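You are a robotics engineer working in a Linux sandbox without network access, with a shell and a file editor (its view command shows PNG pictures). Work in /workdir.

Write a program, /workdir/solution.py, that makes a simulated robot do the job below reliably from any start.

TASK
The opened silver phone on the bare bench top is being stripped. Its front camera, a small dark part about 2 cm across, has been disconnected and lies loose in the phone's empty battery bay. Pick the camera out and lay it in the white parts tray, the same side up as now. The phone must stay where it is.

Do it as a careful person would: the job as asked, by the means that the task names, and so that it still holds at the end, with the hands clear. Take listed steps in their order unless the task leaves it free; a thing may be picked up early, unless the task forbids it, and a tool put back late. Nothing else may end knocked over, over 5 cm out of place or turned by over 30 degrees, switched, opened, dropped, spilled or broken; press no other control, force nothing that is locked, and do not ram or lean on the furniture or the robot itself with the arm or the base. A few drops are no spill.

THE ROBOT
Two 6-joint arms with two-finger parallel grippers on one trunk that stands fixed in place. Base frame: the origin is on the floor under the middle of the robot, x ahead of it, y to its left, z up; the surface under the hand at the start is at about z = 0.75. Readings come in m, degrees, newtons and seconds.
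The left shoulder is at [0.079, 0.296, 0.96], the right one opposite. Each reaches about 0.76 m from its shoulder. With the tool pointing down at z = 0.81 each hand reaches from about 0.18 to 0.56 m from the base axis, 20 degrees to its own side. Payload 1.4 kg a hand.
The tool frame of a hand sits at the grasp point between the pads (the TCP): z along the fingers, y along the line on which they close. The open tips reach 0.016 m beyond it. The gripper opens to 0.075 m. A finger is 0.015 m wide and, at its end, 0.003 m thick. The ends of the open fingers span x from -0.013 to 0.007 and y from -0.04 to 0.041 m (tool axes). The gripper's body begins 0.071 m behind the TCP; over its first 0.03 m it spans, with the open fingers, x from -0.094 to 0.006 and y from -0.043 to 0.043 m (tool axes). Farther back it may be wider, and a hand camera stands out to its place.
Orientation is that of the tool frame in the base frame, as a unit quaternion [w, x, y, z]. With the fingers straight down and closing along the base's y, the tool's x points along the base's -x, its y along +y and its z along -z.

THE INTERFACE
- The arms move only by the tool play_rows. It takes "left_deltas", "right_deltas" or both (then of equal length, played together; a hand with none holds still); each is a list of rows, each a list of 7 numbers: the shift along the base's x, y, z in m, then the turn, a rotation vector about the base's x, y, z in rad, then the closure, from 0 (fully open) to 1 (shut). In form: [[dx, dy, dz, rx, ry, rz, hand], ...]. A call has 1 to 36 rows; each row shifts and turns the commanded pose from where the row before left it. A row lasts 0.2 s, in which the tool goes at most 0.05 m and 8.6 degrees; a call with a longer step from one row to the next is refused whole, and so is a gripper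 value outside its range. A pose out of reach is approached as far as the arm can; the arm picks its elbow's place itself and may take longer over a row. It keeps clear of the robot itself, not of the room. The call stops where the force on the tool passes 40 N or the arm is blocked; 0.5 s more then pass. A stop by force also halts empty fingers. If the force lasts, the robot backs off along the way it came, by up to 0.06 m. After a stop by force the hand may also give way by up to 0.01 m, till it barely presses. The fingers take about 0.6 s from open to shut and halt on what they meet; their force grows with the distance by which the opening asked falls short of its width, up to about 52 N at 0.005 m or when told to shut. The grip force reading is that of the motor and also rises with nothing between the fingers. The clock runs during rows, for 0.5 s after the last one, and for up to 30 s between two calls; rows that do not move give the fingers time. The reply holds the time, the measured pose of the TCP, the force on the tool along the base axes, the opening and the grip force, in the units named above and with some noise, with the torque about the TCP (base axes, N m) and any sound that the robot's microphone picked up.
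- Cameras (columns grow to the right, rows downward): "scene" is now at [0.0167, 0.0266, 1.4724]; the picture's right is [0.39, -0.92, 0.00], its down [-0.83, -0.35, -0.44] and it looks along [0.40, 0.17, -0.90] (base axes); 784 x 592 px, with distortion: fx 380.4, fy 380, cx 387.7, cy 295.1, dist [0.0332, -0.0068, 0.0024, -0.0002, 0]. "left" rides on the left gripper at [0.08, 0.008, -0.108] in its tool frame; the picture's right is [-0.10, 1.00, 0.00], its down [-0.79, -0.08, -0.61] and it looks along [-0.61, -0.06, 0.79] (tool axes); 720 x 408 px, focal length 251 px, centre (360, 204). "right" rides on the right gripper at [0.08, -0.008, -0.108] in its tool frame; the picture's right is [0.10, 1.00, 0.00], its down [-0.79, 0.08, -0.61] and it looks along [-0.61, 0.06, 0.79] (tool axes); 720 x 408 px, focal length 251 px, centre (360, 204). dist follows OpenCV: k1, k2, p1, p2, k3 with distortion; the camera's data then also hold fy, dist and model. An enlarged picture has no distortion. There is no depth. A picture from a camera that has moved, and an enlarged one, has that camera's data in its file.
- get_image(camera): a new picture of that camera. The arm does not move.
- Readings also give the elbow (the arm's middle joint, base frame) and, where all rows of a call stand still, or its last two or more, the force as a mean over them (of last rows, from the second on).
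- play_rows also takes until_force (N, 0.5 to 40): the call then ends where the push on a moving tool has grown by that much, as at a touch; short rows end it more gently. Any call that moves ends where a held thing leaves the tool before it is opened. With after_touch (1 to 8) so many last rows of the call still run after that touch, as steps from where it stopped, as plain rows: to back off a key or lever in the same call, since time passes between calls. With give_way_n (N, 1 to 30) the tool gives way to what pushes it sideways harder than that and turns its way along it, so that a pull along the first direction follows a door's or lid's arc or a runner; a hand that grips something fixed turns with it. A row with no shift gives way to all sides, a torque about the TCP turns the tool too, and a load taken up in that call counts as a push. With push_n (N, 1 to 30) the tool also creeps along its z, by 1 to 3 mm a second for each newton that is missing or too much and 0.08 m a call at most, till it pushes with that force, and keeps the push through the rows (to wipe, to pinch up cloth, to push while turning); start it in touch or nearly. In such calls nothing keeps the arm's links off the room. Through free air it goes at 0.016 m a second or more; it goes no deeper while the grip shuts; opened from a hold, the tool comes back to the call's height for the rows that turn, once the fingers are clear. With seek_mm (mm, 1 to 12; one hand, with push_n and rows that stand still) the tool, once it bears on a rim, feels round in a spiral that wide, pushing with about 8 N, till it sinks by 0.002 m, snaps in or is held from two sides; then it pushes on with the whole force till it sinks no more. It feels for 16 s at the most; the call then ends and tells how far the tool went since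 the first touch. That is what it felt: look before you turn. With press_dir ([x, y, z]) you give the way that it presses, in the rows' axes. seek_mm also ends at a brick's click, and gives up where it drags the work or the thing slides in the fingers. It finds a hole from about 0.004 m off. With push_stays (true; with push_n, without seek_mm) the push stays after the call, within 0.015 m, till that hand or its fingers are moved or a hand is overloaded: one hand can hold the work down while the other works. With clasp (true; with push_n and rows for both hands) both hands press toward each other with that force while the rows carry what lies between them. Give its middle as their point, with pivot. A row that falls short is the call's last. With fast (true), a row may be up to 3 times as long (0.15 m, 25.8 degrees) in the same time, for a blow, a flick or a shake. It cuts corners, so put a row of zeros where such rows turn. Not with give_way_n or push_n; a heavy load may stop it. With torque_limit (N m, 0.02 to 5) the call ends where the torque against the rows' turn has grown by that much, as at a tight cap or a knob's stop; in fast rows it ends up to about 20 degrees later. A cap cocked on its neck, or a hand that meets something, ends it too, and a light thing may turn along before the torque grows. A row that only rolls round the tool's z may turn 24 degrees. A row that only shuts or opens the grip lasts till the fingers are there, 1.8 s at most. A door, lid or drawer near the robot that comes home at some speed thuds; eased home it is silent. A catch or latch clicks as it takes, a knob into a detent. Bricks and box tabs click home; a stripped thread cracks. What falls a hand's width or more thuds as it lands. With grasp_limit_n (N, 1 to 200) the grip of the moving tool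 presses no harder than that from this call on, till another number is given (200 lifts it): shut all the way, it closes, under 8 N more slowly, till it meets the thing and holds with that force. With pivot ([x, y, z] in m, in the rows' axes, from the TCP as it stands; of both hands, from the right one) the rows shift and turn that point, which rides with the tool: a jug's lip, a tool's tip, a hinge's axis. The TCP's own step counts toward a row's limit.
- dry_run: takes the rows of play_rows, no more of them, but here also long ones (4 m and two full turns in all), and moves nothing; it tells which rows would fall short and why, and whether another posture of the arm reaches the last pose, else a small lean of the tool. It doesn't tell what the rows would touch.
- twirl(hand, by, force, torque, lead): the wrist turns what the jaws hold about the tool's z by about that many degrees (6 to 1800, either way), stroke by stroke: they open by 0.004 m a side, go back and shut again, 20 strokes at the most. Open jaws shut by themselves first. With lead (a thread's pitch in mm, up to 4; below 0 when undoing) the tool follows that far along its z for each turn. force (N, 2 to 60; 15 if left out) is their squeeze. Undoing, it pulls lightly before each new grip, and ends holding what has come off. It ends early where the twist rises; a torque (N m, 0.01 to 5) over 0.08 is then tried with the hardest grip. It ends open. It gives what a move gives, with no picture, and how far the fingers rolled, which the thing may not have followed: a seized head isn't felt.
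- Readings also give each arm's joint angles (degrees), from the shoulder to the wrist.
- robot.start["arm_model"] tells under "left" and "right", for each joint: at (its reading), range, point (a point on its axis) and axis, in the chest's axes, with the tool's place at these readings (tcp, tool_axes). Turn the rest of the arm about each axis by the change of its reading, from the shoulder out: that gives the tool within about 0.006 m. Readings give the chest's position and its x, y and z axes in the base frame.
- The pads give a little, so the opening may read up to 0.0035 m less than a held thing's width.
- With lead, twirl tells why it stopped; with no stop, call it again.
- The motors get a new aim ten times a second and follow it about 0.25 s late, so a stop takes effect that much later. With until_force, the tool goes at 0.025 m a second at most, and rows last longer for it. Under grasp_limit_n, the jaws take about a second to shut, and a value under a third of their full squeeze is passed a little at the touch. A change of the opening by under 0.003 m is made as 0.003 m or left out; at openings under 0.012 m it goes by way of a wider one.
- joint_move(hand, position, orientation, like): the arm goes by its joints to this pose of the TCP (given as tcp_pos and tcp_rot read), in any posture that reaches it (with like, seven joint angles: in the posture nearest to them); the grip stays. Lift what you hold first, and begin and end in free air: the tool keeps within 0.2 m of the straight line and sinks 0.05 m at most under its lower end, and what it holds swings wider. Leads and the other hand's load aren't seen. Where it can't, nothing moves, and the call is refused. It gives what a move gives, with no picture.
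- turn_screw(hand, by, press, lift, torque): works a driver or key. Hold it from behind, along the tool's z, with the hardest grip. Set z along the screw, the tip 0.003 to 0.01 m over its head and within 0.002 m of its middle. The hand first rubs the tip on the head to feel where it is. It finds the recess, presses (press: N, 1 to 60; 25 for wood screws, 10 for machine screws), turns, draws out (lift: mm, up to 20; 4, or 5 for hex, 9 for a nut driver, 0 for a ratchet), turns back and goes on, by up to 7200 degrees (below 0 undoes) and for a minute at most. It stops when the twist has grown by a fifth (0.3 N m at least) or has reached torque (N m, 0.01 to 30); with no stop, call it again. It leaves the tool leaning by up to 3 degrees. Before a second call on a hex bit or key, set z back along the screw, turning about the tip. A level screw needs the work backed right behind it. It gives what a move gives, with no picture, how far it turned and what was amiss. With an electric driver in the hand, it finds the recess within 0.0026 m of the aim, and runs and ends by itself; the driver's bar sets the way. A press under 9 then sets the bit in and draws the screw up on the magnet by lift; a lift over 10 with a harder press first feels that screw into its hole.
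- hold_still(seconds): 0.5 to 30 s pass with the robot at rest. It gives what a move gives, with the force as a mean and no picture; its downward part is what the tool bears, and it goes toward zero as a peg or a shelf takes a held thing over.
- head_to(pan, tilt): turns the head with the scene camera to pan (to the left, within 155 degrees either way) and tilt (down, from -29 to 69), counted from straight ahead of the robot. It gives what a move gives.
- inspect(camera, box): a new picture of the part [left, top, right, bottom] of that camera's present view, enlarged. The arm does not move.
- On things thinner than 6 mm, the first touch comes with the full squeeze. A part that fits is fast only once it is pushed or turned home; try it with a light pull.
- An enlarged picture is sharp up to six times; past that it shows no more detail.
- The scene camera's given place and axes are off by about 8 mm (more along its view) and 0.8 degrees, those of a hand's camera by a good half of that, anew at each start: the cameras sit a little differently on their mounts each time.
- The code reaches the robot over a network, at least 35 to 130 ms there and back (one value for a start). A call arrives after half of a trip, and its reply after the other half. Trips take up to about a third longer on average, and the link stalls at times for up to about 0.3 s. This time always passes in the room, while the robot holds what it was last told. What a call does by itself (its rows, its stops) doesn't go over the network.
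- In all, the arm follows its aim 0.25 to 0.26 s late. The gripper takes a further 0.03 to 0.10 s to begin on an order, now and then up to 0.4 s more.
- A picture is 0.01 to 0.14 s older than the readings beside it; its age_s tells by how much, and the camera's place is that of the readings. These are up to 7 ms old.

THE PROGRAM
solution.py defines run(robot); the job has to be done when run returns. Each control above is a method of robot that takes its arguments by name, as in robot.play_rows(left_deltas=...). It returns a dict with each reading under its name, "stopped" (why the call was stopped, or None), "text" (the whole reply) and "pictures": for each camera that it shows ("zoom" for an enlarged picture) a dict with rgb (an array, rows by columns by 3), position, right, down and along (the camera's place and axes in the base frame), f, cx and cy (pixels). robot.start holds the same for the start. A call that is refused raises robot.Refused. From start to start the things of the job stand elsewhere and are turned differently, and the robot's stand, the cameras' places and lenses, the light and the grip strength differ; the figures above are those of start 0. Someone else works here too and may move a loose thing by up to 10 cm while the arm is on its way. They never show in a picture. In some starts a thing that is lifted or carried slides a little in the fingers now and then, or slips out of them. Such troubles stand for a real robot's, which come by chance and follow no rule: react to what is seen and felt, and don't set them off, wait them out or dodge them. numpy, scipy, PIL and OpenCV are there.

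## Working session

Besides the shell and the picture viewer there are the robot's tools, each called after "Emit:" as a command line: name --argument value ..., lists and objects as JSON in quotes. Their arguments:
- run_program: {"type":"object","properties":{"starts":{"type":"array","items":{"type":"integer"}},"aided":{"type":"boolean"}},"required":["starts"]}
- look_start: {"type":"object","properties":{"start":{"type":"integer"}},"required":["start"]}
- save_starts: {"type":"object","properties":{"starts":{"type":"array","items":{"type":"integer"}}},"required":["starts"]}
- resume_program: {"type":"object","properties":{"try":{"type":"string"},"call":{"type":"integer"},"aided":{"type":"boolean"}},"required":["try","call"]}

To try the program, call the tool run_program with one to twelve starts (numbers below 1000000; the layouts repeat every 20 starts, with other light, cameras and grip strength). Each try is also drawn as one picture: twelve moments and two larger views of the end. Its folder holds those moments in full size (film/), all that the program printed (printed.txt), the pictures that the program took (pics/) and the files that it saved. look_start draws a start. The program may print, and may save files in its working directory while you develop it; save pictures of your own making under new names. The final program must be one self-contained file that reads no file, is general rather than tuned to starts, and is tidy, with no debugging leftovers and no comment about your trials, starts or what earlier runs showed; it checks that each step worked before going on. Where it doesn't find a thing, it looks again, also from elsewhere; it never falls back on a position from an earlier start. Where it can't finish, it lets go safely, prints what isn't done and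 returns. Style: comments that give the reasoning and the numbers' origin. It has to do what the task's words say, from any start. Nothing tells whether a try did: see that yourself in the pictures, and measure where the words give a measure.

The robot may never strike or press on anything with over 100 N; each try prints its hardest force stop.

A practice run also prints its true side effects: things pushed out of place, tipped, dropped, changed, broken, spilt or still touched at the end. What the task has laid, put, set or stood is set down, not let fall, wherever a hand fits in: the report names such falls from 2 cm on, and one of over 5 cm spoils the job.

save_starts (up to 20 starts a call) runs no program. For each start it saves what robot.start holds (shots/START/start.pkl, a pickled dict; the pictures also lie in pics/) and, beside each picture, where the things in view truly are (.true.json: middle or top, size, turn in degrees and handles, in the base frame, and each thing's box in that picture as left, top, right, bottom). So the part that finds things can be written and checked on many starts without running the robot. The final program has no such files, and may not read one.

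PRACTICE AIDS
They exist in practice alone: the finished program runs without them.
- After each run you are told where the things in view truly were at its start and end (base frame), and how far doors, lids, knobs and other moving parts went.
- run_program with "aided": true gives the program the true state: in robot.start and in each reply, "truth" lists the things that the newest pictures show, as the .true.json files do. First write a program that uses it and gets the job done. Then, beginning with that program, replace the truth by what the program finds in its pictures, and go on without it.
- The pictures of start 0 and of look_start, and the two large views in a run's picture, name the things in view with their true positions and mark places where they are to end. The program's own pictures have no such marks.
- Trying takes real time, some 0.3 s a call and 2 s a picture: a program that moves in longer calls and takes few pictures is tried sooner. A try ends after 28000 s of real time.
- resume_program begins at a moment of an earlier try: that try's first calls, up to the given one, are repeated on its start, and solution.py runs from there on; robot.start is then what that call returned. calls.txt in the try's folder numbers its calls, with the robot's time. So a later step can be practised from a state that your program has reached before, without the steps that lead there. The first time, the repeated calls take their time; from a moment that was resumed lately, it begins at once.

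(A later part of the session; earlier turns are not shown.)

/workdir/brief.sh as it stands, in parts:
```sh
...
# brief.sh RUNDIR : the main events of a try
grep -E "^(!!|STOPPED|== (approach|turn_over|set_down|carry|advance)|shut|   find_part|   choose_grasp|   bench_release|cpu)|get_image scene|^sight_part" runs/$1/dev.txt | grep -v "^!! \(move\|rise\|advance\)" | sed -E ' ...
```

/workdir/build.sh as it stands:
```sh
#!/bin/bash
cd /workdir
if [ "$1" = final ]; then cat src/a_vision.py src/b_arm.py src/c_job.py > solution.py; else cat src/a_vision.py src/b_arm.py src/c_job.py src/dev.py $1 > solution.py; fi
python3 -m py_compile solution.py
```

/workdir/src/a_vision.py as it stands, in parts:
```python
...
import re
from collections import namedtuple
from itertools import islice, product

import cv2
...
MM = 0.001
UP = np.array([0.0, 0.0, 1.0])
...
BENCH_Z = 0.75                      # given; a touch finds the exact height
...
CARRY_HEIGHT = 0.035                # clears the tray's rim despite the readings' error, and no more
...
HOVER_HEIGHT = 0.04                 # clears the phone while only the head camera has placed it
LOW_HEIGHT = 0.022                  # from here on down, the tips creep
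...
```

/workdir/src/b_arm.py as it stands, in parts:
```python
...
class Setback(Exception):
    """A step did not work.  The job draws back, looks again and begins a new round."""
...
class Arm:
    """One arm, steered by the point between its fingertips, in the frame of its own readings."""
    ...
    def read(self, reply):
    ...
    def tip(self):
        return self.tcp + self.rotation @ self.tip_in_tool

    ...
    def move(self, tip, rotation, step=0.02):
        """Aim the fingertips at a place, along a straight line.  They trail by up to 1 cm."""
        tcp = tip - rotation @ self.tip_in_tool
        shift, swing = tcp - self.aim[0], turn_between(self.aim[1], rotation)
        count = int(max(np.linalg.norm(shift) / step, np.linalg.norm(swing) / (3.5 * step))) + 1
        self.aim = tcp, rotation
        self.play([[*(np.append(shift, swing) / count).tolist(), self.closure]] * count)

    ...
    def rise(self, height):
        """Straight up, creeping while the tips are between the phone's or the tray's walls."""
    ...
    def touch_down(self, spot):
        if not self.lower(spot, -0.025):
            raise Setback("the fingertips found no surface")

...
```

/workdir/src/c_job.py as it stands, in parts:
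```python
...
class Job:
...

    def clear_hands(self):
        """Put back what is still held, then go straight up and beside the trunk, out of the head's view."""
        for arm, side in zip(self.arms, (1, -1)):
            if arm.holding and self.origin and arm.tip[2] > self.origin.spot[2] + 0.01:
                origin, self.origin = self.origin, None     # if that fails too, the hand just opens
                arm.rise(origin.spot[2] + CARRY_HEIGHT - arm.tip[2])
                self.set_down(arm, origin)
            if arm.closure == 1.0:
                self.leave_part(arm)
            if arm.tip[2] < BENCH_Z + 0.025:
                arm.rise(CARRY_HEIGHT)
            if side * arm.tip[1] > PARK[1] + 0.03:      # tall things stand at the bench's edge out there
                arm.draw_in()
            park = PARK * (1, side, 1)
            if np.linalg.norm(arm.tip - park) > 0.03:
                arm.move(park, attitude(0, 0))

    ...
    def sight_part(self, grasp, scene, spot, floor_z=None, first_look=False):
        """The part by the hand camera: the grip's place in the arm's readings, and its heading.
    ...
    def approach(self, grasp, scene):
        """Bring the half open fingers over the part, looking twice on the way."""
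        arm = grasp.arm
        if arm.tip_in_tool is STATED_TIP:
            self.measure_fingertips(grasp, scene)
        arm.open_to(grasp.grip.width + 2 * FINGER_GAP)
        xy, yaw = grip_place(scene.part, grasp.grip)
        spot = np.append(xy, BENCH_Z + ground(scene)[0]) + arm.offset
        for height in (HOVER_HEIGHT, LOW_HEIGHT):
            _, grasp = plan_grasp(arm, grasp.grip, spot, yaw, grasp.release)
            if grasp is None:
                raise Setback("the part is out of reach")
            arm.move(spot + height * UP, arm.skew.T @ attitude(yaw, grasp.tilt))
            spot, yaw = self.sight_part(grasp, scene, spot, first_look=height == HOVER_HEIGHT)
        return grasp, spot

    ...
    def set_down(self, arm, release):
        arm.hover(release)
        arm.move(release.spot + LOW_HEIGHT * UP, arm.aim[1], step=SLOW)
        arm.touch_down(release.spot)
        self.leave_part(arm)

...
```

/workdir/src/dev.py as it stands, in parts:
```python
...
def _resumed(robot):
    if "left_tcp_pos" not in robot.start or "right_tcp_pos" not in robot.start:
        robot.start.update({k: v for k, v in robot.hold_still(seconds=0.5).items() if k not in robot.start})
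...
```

```bash
cd /workdir; awk '/DROP 0/{p=1} p' runs/071_start43/dev.txt | grep -v "find_phone\|find_bay\|find_tray" | awk '/^   move/{l=$0; next} /^!!/{print l} {print}' | sed -E 's/ phone \[[^]]*\] -?[0-9]+ t[0-9]+//; s/ s tray.*//' | grep -v "^rise\|^open_to\|== \(clear\|leave\)\|inspect scene\|!! advance" | cut -c1-140 | head -120
```

```text
=========== DROP 0
  #110 get_image scene camera [540.0, 104.0, 753.0] -62 t0 
   fit_part 0 Found([549.4, 117.1] 28 0.78)
   find_part Part([549.4, 117.1] 28 0)
   choose_grasp Grasp(left -62 21 g-90)
   choose_grasp room 3.6 floor 1 cube
  #115 inspect left camera [540.0, 104.0, 753.0] -62 t0 
   locate_camera None
   fit_part 0 Found([538.1, 118.0] 28 0.77)
sight_part tip-spot [4.6, 10.2, 44.4] yaw -62 offset [-2.7, -2.4, 2.1]
  #117 inspect left camera [540.0, 104.0, 753.0] -62 t0 
   locate_camera (R[-0.4, -3.9, 6.5], [493.3, 226.0, 878.8])
   fit_part 0 Found([550.5, 106.0] 26 0.80)
sight_part tip-spot [-15.9, 0.1, 34.2] yaw -64 offset [1.3, -10.2, -2.3]
== approach (Grasp(left -62 18 g-90), [550.8, 107.0, 748.7])
  #129 inspect left camera [540.0, 104.0, 753.0] -62 t0 
   locate_camera (R[-0.4, -3.3, 6.2], [500.7, 215.3, 854.4])
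   fit_part 0 Found([551.1, 104.9] 28 0.73)
sight_part tip-spot [-3.4, -1.0, 8.5] yaw -62 offset [2.0, -11.3, -1.3]
touch_down tip [550.4, 107.1, 753.6] open 17.9 grip 0.7
  #138 inspect left camera [542.0, 104.0, 753.0] -62 t0 
   fit_part 0 Found([550.4, 107.9] 28 0.79)
sight_part tip-spot [1.5, -1.1, 0.0] yaw -62 offset [2.0, -11.3, -1.3]
== straddle None
shut tip [552.3, 106.3, 753.9] open 8.4 grip 32.9
   move l tip [556.9, 104.6, 768.3] lead [1.1, 2.0, -5.6] open 8.4 Fz -2.8 Fxy 4.3 t 135.5
!! move Setback('the left arm: out of reach')
   move l tip [556.9, 104.6, 768.3] lead [1.1, 2.0, -5.6] open 8.4 Fz -2.8 Fxy 4.3 t 135.5
!! rise Setback('the left arm: out of reach')
   move l tip [556.9, 104.6, 768.3] lead [1.1, 2.0, -5.6] open 8.4 Fz -2.8 Fxy 4.3 t 135.5
!! pick Setback('the left arm: out of reach')
   move l tip [556.9, 104.6, 768.3] lead [1.1, 2.0, -5.6] open 8.4 Fz -2.8 Fxy 4.3 t 135.5
   move l tip [553.2, 106.0, 774.6] lead [-3.8, 1.5, -1.3] open 8.4 Fz -2.4 Fxy 5.9 t 138.6
!! move Setback('the left arm: out of reach')
   move l tip [553.2, 106.0, 774.6] lead [-3.8, 1.5, -1.3] open 8.4 Fz -2.4 Fxy 5.9 t 138.6
!! rise Setback('the left arm: out of reach')
   move l tip [553.2, 106.0, 774.6] lead [-3.8, 1.5, -1.3] open 8.4 Fz -2.4 Fxy 5.9 t 138.6
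!! clear_hands Setback('the left arm: out of reach')
  #157 get_image scene camera [528.0, 105.0, 753.0] -67 t0 
   fit_part 0 Found([537.7, 117.2] 24 0.81)
   find_part Part([537.7, 117.2] 24 0)
   choose_grasp Grasp(left -66 18 g-90)
   choose_grasp room 4.2 floor 1 cube
  #162 inspect left camera [528.0, 105.0, 753.0] -67 t0 
   locate_camera (R[-1.1, -6.0, 6.2], [505.2, 215.0, 901.7])
   fit_part 0 Found([532.1, 110.8] 24 0.85)
sight_part tip-spot [8.9, 8.4, 60.9] yaw -66 offset [-5.5, -6.3, -8.1]
  #164 inspect left camera [528.0, 105.0, 753.0] -67 t0 
   locate_camera (R[-0.1, -4.3, 6.4], [497.5, 218.9, 870.4])
   fit_part 0 Found([538.6, 107.4] 22 0.82)
sight_part tip-spot [-2.0, -0.3, 27.1] yaw -68 offset [1.3, -9.2, -1.6]
== approach (Grasp(left -66 18 g-90), [538.9, 108.4, 749.4])
  #175 inspect left camera [528.0, 105.0, 753.0] -67 t0 
   locate_camera (R[-0.4, -3.5, 6.4], [500.9, 219.6, 853.5])
   fit_part 0 Found([537.8, 106.2] 24 0.69)
sight_part tip-spot [-1.0, 1.6, 9.7] yaw -66 offset [0.7, -10.2, -1.5]
touch_down tip [537.8, 108.1, 753.5] open 16.2 grip 0.5
  #184 inspect left camera [528.0, 105.0, 753.0] -67 t0 
   fit_part 0 Found([536.2, 109.2] 22 0.77)
sight_part tip-spot [2.4, 0.3, 0.0] yaw -68 offset [0.7, -10.2, -1.5]
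  #190 inspect left camera [527.0, 104.0, 753.0] -66 t0 
   locate_camera None
   fit_part 0 Found([538.5, 103.4] 22 0.73)
sight_part tip-spot [-7.9, -2.3, 6.4] yaw -68 offset [0.7, -10.2, -1.5]
touch_down tip [538.3, 106.6, 753.6] open 16.2 grip 0.1
  #203 inspect left camera [527.0, 104.0, 753.0] -66 t0 
   fit_part 0 Found([534.2, 108.4] 22 0.75)
sight_part tip-spot [4.1, 2.3, 0.0] yaw -68 offset [0.7, -10.2, -1.5]
  #212 inspect left camera [527.0, 104.0, 753.0] -66 t0 
   locate_camera None
   fit_part 0 Found([539.4, 104.1] 22 0.65)
sight_part tip-spot [-7.6, -4.5, 12.6] yaw -68 offset [0.7, -10.2, -1.5]
touch_down tip [535.7, 109.5, 753.5] open 16.2 grip 0.3
  #230 inspect left camera [527.0, 104.0, 753.0] -66 t0 
   fit_part 0 Found([534.9, 110.1] 22 0.78)
sight_part tip-spot [1.7, -0.3, 0.0] yaw -68 offset [0.7, -10.2, -1.5]
== straddle None
shut tip [537.0, 108.8, 753.7] open 8.7 grip 14.7
== pick Grasp(left -66 18 g-90)
  #242 get_image scene camera [464.0, -109.0, 804.0] -39 t10 
== carry Release([470.7, -94.2, 755.5] -43 24)
touch_down tip [473.6, -97.2, 752.8] open 8.7 grip 14.5
== set_down None
== advance None
  #275 get_image scene camera [463.0, -112.0, 756.0] -38 t0 
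   fit_part 0 Found([471.9, -104.4] 52 0.84)
   find_part Part([471.9, -104.4] 52 0)
  #278 get_image scene camera [463.0, -112.0, 756.0] -38 t0 
  #280 get_image scene camera [463.0, -112.0, 756.0] -38 t0 
   fit_part 0 Found([471.9, -104.4] 52 0.83)
   find_part Part([471.9, -104.4] 52 0)
   choose_grasp Grasp(left -38 30 g-90)
   choose_grasp room 30.1 floor 3 cube
  #285 inspect left camera [463.0, -112.0, 756.0] -38 t0 
   locate_camera None
   fit_part 0 Found([464.5, -90.8] 50 0.77)
sight_part tip-spot [25.4, -10.4, 54.1] yaw -40 offset [0.7, -10.2, 2.5]
  #287 inspect left camera [443.0, -54.0, 756.0] -39 t0 
   locate_camera None
   fit_part 0 Found([452.7, -101.4] 12 0.04)
   move l tip [466.3, -92.6, 778.4] lead [1.9, -2.9, 0.9] open 16.5 Fz 0.4 Fxy 3.8 t 268.9
!! sight_part Setback('the part is not where it was')
   move l tip [466.3, -92.6, 778.4] lead [1.9, -2.9, 0.9] open 16.5 Fz 0.4 Fxy 3.8 t 268.9
!! approach Setback('the part is not where it was')
   move l tip [466.3, -92.6, 778.4] lead [1.9, -2.9, 0.9] open 16.5 Fz 0.4 Fxy 3.8 t 268.9
!! pick Setback('the part is not where it was')
  #289 get_image scene camera [443.0, -54.0, 756.0] -39 t0 
=========== DROP 1
  #291 get_image scene camera [443.0, -54.0, 756.0] -39 t0 
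   fit_part 0 Found([451.7, -45.3] 52 0.84)
   find_part Part([451.7, -45.3] 52 0)
  #294 get_image scene camera [443.0, -54.0, 756.0] -39 t0 
  #296 get_image scene camera [443.0, -54.0, 756.0] -39 t0 
   fit_part 0 Found([451.7, -45.3] 52 0.84)
   find_part Part([451.7, -45.3] 52 0)
   choose_grasp Grasp(left -38 18 g-90)
   choose_grasp room 22.5 floor 3 cube
  #301 inspect left camera [443.0, -54.0, 756.0] -39 t0 
   locate_camera None
   fit_part 0 Found([439.0, -29.0] 52 0.76)
```

```bash
cd /workdir; grep -n "find_fingertips" runs/071_start43/dev.txt; awk '/DROP 0/{p=1} p' runs/071_start43/dev.txt | awk '/^shut/{p=1} p' | head -22 | cut -c1-120; sed -n 138,157p runs/071_start43/calls.txt | tr '\n' ';'; cat > src/exp18.py <<'EOF'

def run(robot):
    _resumed(robot)
    print(robot.start["left_joint angles"], robot.start["left_tcp_pos"], robot.start["left_tcp_rot"], robot.start.get("text", "")[:500])
    r = robot.dry_run(left_deltas=[[0, 0, 0.008, 0, 0, 0, 1]] * 6)
    print(r["text"][:900])
EOF
./build.sh src/exp18.py
```

```text
17:   find_fingertips [4.6, 1.0, 11.5]
shut tip [552.3, 106.3, 753.9] open 8.4 grip 32.9
   move l tip [553.0, 107.2, 754.9] lead [0.8, 0.9, 1.0] open 8.4 Fz 0.2 Fxy 1.8 t 129.2
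   move l tip [554.8, 106.4, 756.7] lead [2.9, 0.6, 0.8] open 8.4 Fz 0.5 Fxy 5.7 t 129.9
   move l tip [552.1, 106.7, 755.0] lead [1.5, 1.0, -2.9] open 8.4 Fz -1.4 Fxy 7.0 t 130.7
   move l tip [552.0, 107.2, 754.6] lead [1.4, 1.7, -5.3] open 8.4 Fz -0.1 Fxy 7.3 t 131.5
   move l tip [549.9, 108.7, 755.0] lead [-0.9, 3.7, -8.9] open 8.4 Fz -0.7 Fxy 7.4 t 132.3
   move l tip [549.4, 108.0, 757.5] lead [-2.6, 4.2, -8.4] open 8.4 Fz -1.6 Fxy 5.4 t 133.2
   move l tip [548.2, 108.1, 758.5] lead [-5.2, 5.1, -9.4] open 8.4 Fz -0.6 Fxy 0.4 t 134.0
   move l tip [542.7, 110.0, 747.2] lead [-12.7, 8.0, -22.7] open 8.4 Fz -3.5 Fxy 8.7 t 134.7
   move l tip [556.9, 104.6, 768.3] lead [1.1, 2.0, -5.6] open 8.4 Fz -2.8 Fxy 4.3 t 135.5
!! move Setback('the left arm: out of reach')
!! rise Setback('the left arm: out of reach')
!! pick Setback('the left arm: out of reach')
!! advance Setback('the left arm: out of reach')
   move l tip [555.3, 105.2, 767.9] lead [-0.0, 0.0, 0.0] open 8.4 Fz -2.3 Fxy 3.2 t 137.0
   move l tip [552.1, 106.5, 768.1] lead [-3.3, 1.4, -3.8] open 8.4 Fz -1.9 Fxy 2.1 t 137.8
   move l tip [553.2, 106.0, 774.6] lead [-3.8, 1.5, -1.3] open 8.4 Fz -2.4 Fxy 5.9 t 138.6
!! move Setback('the left arm: out of reach')
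!! rise Setback('the left arm: out of reach')
!! clear_hands Setback('the left arm: out of reach')
open_to tip [560.1, 102.9, 789.4] open 16.2 grip 0.1
== leave_part None
138 126.4 s inspect;139 128.2 s play_rows;140 129.2 s play_rows;141 129.9 s play_rows;142 130.7 s play_rows;143 131.5 s play_rows;144 132.3 s play_rows;145 133.2 s play_rows;146 134.0 s play_rows;147 134.7 s play_rows;148 135.5 s play_rows;149 136.3 s play_rows;150 137.0 s play_rows;151 137.8 s play_rows;152 138.6 s play_rows;153 139.4 s play_rows;154 140.6 s play_rows;155 145.1 s play_rows;156 146.2 s head_to;157 146.3 s get_image;
```

Emit:
resume_program --try "071_start43" --call 149 --aided true

```text
start 43: the program ran to its end; ended at 136 s after 1 calls; force stops 0; side effects: front camera is still touched; picture: runs/072_start43/film.png
truly, at the start (base frame, m): front camera middle [0.526, 0.099, 0.753], turned -90.0 degrees; white parts tray top [0.459, -0.085, 0.753], turned 34.0 degrees; opened phone middle [0.53, 0.09, 0.753], turned -90.0 degrees; parts tray middle [0.459, -0.085, 0.757], turned 34.0 degrees; speaker module middle [0.48, 0.07, 0.753], turned -90.0 degrees; logic board middle [0.539, 0.082, 0.753], turned -90.0 degrees
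truly, at the end (base frame, m): front camera middle [0.532, 0.106, 0.764], turned -62.0 degrees; white parts tray top [0.459, -0.085, 0.753], turned 34.0 degrees; opened phone middle [0.53, 0.09, 0.753], turned -90.0 degrees; logic board middle [0.54, 0.082, 0.753], turned -90.0 degrees; speaker module middle [0.48, 0.07, 0.753], turned -90.0 degrees; parts tray middle [0.459, -0.085, 0.757], turned 34.0 degrees; speaker module middle [0.749, 0.256, 0.8], turned -85.0 degrees; opened phone middle [0.797, 0.28, 0.8], turned -85.0 degrees; logic board middle [0.807, 0.273, 0.799], turned -85.0 degrees; mobile phone middle [0.81, 0.274, 0.786], turned -88.0 degrees; opened phone middle [0.809, 0.278, 0.793], turned -81.0 degrees; repair mat middle [0.85, 0.0, 0.786], turned -88.0 degrees; lap desk middle [0.867, 0.028, 0.766], turned -90.0 degrees; curved tweezers middle [0.819, -0.139, 0.787], turned -5.0 degrees; tweezer arm middle [0.809, -0.136, 0.792], turned to 3.2 degrees (shut 0.0, open 3.0); ribbed parts tray middle [0.826, 0.338, 0.752], turned -90.0 degrees
truly, parts that move: fan dial turns from 0 (shut) to 120 (open) degrees: 0 at the start, 0 to 0 on the way, 0 at the end; tweezer arm turns from 0 (shut) to 3 (open) degrees: 3.2 at the start, 3.2 to 3.2 on the way, 3.2 at the end
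[21.2, 80.6, 0.0, 18.1, 73.6, 78.1, -44.8] [0.5559, 0.1033, 0.7801] [0.087, 0.547, 0.828, -0.088] time: 136.3
left_tcp_pos: [0.5559, 0.1033, 0.7801]
left_tcp_rot: [0.087, 0.547, 0.828, -0.088]
left_wrist_force: [4.0, -0.6, -2.1]
left_moment: [-0.05, 0.02, -0.02]
left_opening: 0.0084
left_grip_force: 32.9
left_joint angles: [21.2, 80.6, 0.0, 18.1, 73.6, 78.1, -44.8]
left_elbow: [0.3209, 0.1991, 1.003]
left hand out of reach, approached as far as the arm can: row 1 (row 1: the arm can't take that pose from this posture; short by 0.008 m and 0.0 degrees)
right_tcp_pos: [0.2673, -0.3113, 0.9461]
left hand would fall short: row 3, 6 (row 3: the arm can't take that pose from this posture; short by 0.008 m and 0.0 degrees; no clear posture reaches the last pose from here; it does with the tool turned by [6.0, -13.0, 4.0] degrees about the base axes)
```

```bash
cd /workdir; python3 - <<'EOF'
def sub(path, old, new):
    s=open(path).read(); assert s.count(old)==1,(path,old,s.count(old)); open(path,'w').write(s.replace(old,new))
A,B,C='src/a_vision.py','src/b_arm.py','src/c_job.py'
sub(A,"from collections import namedtuple\n","from collections import namedtuple\nfrom contextlib import suppress\n")
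sub(C,'''    def clear_hands(self):
        """Put back what is still held, then go straight up and beside the trunk, out of the head's view."""
        for arm, side in zip(self.arms, (1, -1)):
            if arm.holding and self.origin and arm.tip[2] > self.origin.spot[2] + 0.01:
                origin, self.origin = self.origin, None     # if that fails too, the hand just opens
                arm.rise(origin.spot[2] + CARRY_HEIGHT - arm.tip[2])
                self.set_down(arm, origin)
''','''    def put_back(self, arm):
        """Return a held part to where it came from; if that has just failed, sink to whatever is below."""
        origin, self.origin = self.origin, None
        if origin:
            arm.rise(origin.spot[2] + CARRY_HEIGHT - arm.tip[2])
            self.set_down(arm, origin)
        else:
            with suppress(Setback):
                arm.touch_down(np.append(arm.tip[:2], BENCH_Z + arm.offset[2]))

    def clear_hands(self):
        """Lay down what is still held, then go straight up and beside the trunk, out of the head's view."""
        for arm, side in zip(self.arms, (1, -1)):
            if arm.holding and arm.tip[2] > BENCH_Z + arm.offset[2] + 0.01:
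                self.put_back(arm)
''')
sub(C,'''        """Bring the half open fingers over the part, looking twice on the way."""''',
'''        """Bring the half open fingers over the part, looking and choosing the tilt anew on the way."""''')
sub(C,'''        for height in (HOVER_HEIGHT, LOW_HEIGHT):
''','''        for height in (HOVER_HEIGHT, LOW_HEIGHT, LOW_HEIGHT):
''')
sub(C,'''            spot, yaw = self.sight_part(grasp, scene, spot, first_look=height == HOVER_HEIGHT)
''','''            planned = spot
            spot, yaw = self.sight_part(grasp, scene, spot, first_look=height == HOVER_HEIGHT)
            if height == LOW_HEIGHT and np.linalg.norm(spot - planned) < 4 * MM:    # a third of the spare reach
                break
''')
EOF
cat > src/exp19.py <<'EOF'

_carry, _hover, _state = Job.carry, Arm.hover, dict(n=0)
def _bad_hover(self, place):
    if _state["n"] == 1:
        _state["n"] = 2
        raise Setback("test: the way back fails")
    return _hover(self, place)
def _bad_carry(self, grasp, scene):
    release = _carry(self, grasp, scene)
    if _state["n"] == 0:
        _state["n"] = 1
        arm = grasp.arm
        arm.move((arm.aimed_tip + self.origin.spot + CARRY_HEIGHT * UP) / 2, arm.aim[1])
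        raise Setback("test: carry fails")
    return release
Job.carry, Arm.hover = _bad_carry, _bad_hover
EOF
./build.sh src/exp19.py
```

```text
(no output)
```

Emit:
run_program --starts '[43,49]' --aided true

```text
start 43: the program ran to its end; ended at 192 s after 203 calls; force stops 0; side effects: none; picture: runs/073_start43/film.png
truly, at the start (base frame, m): front camera middle [0.526, 0.099, 0.753], turned -90.0 degrees; white parts tray top [0.459, -0.085, 0.753], turned 34.0 degrees; opened phone middle [0.53, 0.09, 0.753], turned -90.0 degrees; parts tray middle [0.459, -0.085, 0.757], turned 34.0 degrees; speaker module middle [0.48, 0.07, 0.753], turned -90.0 degrees; logic board middle [0.539, 0.082, 0.753], turned -90.0 degrees
truly, at the end (base frame, m): front camera middle [0.46, -0.097, 0.756], turned -128.0 degrees; white parts tray top [0.461, -0.087, 0.753], turned 34.0 degrees; opened phone middle [0.53, 0.09, 0.753], turned -90.0 degrees; parts tray middle [0.461, -0.087, 0.757], turned 34.0 degrees; phone screw middle [0.467, 0.08, 0.753], turned -90.0 degrees; speaker module middle [0.48, 0.071, 0.753], turned -90.0 degrees; phone screw middle [0.498, 0.077, 0.753], turned -90.0 degrees; phone screw middle [0.491, 0.062, 0.753], turned -90.0 degrees; logic board middle [0.539, 0.082, 0.753], turned -90.0 degrees; fan dial middle [0.616, 0.531, 0.951], turned to 0.0 degrees (shut 0.0, open 120.0); phone screw middle [0.56, 0.062, 0.753], turned -90.0 degrees; phone screw middle [0.58, 0.079, 0.753], turned -90.0 degrees; rear camera middle [0.591, 0.07, 0.753], turned -90.0 degrees
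truly, parts that move: fan dial turns from 0 (shut) to 120 (open) degrees: 0 at the start, 0 to 0 on the way, 0 at the end; tweezer arm turns from 0 (shut) to 3 (open) degrees: 3.2 at the start, 3.2 to 3.2 on the way, 3.2 at the end
Looking again: test: carry fails
Looking again: test: the way back fails
The front camera lies in the parts tray, lens up.

start 49: the program ran to its end; ended at 141 s after 136 calls; force stops 0; side effects: none; picture: runs/073_start49/film.png
truly, at the start (base frame, m): front camera middle [0.426, 0.099, 0.753], turned -90.0 degrees; white parts tray top [0.36, -0.132, 0.753], turned 131.0 degrees; opened phone middle [0.43, 0.09, 0.753], turned -90.0 degrees; parts tray middle [0.36, -0.132, 0.757], turned 131.0 degrees; speaker module middle [0.38, 0.07, 0.753], turned -90.0 degrees; logic board middle [0.44, 0.082, 0.753], turned -90.0 degrees; rear camera middle [0.491, 0.07, 0.753], turned -90.0 degrees; speaker module middle [0.649, 0.256, 0.8], turned -85.0 degrees; speaker module middle [0.662, 0.251, 0.793], turned -82.0 degrees; tweezer arm middle [0.709, -0.136, 0.792], turned to 3.2 degrees (shut 0.0, open 3.0); opened phone middle [0.697, 0.28, 0.8], turned -85.0 degrees; logic board middle [0.707, 0.272, 0.799], turned -85.0 degrees; opened phone middle [0.709, 0.277, 0.793], turned -82.0 degrees; mobile phone middle [0.71, 0.274, 0.786], turned -88.0 degrees; logic board middle [0.72, 0.271, 0.792], turned -82.0 degrees; table fan middle [0.551, 0.524, 0.935], turned -90.0 degrees
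truly, at the end (base frame, m): front camera middle [0.343, -0.091, 0.756], turned -64.0 degrees; white parts tray top [0.358, -0.128, 0.753], turned 131.0 degrees; opened phone middle [0.43, 0.09, 0.753], turned -90.0 degrees; parts tray middle [0.358, -0.128, 0.757], turned 131.0 degrees; speaker module middle [0.38, 0.07, 0.753], turned -90.0 degrees; phone screw middle [0.392, 0.062, 0.753], turned -90.0 degrees; logic board middle [0.44, 0.082, 0.753], turned -90.0 degrees; phone screw middle [0.461, 0.062, 0.753], turned -90.0 degrees; table fan middle [0.551, 0.524, 0.935], turned -90.0 degrees; rear camera middle [0.491, 0.07, 0.753], turned -90.0 degrees; fan rotor middle [0.547, 0.459, 1.156], turned to -0.2 degrees (shut 0.0, open 360.0); tilting fan head middle [0.547, 0.489, 1.157], turned to -0.0 degrees (shut 0.0, open 30.0); speaker module middle [0.649, 0.256, 0.8], turned -85.0 degrees
truly, parts that move: tweezer arm turns from 0 (shut) to 3 (open) degrees: 3.2 at the start, 3.2 to 3.2 on the way, 3.2 at the end; tilting fan head turns from 0 (shut) to 30 (open) degrees: -0 at the start, -0 to -0 on the way, -0 at the end; fan rotor turns from 0 (shut) to 360 (open) degrees: -0.2 at the start, -0.2 to -0.2 on the way, -0.2 at the end
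Looking again: the left arm: stopped in row 12 (left hand): the held thing left the tool; the commanded pose is now the measured one
Looking again: test: carry fails
Looking again: test: the way back fails
The front camera lies in the parts tray, lens up.
```

```bash
cd /workdir; ./build.sh final; cp -r src src_074; wc -l solution.py; awk 'length>120' solution.py; python3 -m pyflakes solution.py 2>&1 | head; python3 - <<'EOF'
import re,ast
s=open('/workdir/solution.py').read(); t=ast.parse(s)
names=set()
for n in ast.walk(t):
    if isinstance(n,(ast.FunctionDef,ast.ClassDef)): names.add(n.name)
for n in t.body:
    if isinstance(n,ast.Assign):
        for x in n.targets:
            if isinstance(x,ast.Name): names.add(x.id)
print('unused:',[n for n in names if len(re.findall(r'\b'+n+r'\b',s))<2])
print([l for l in s.split('\n') if re.search(r'truth|open\(|trial|\btries\b|\bruns?\b|start \d|pickle',l)])
EOF
```

```text
1123 solution.py
python3.13: No module named pyflakes
unused: ['run']
['def run(robot):']
```

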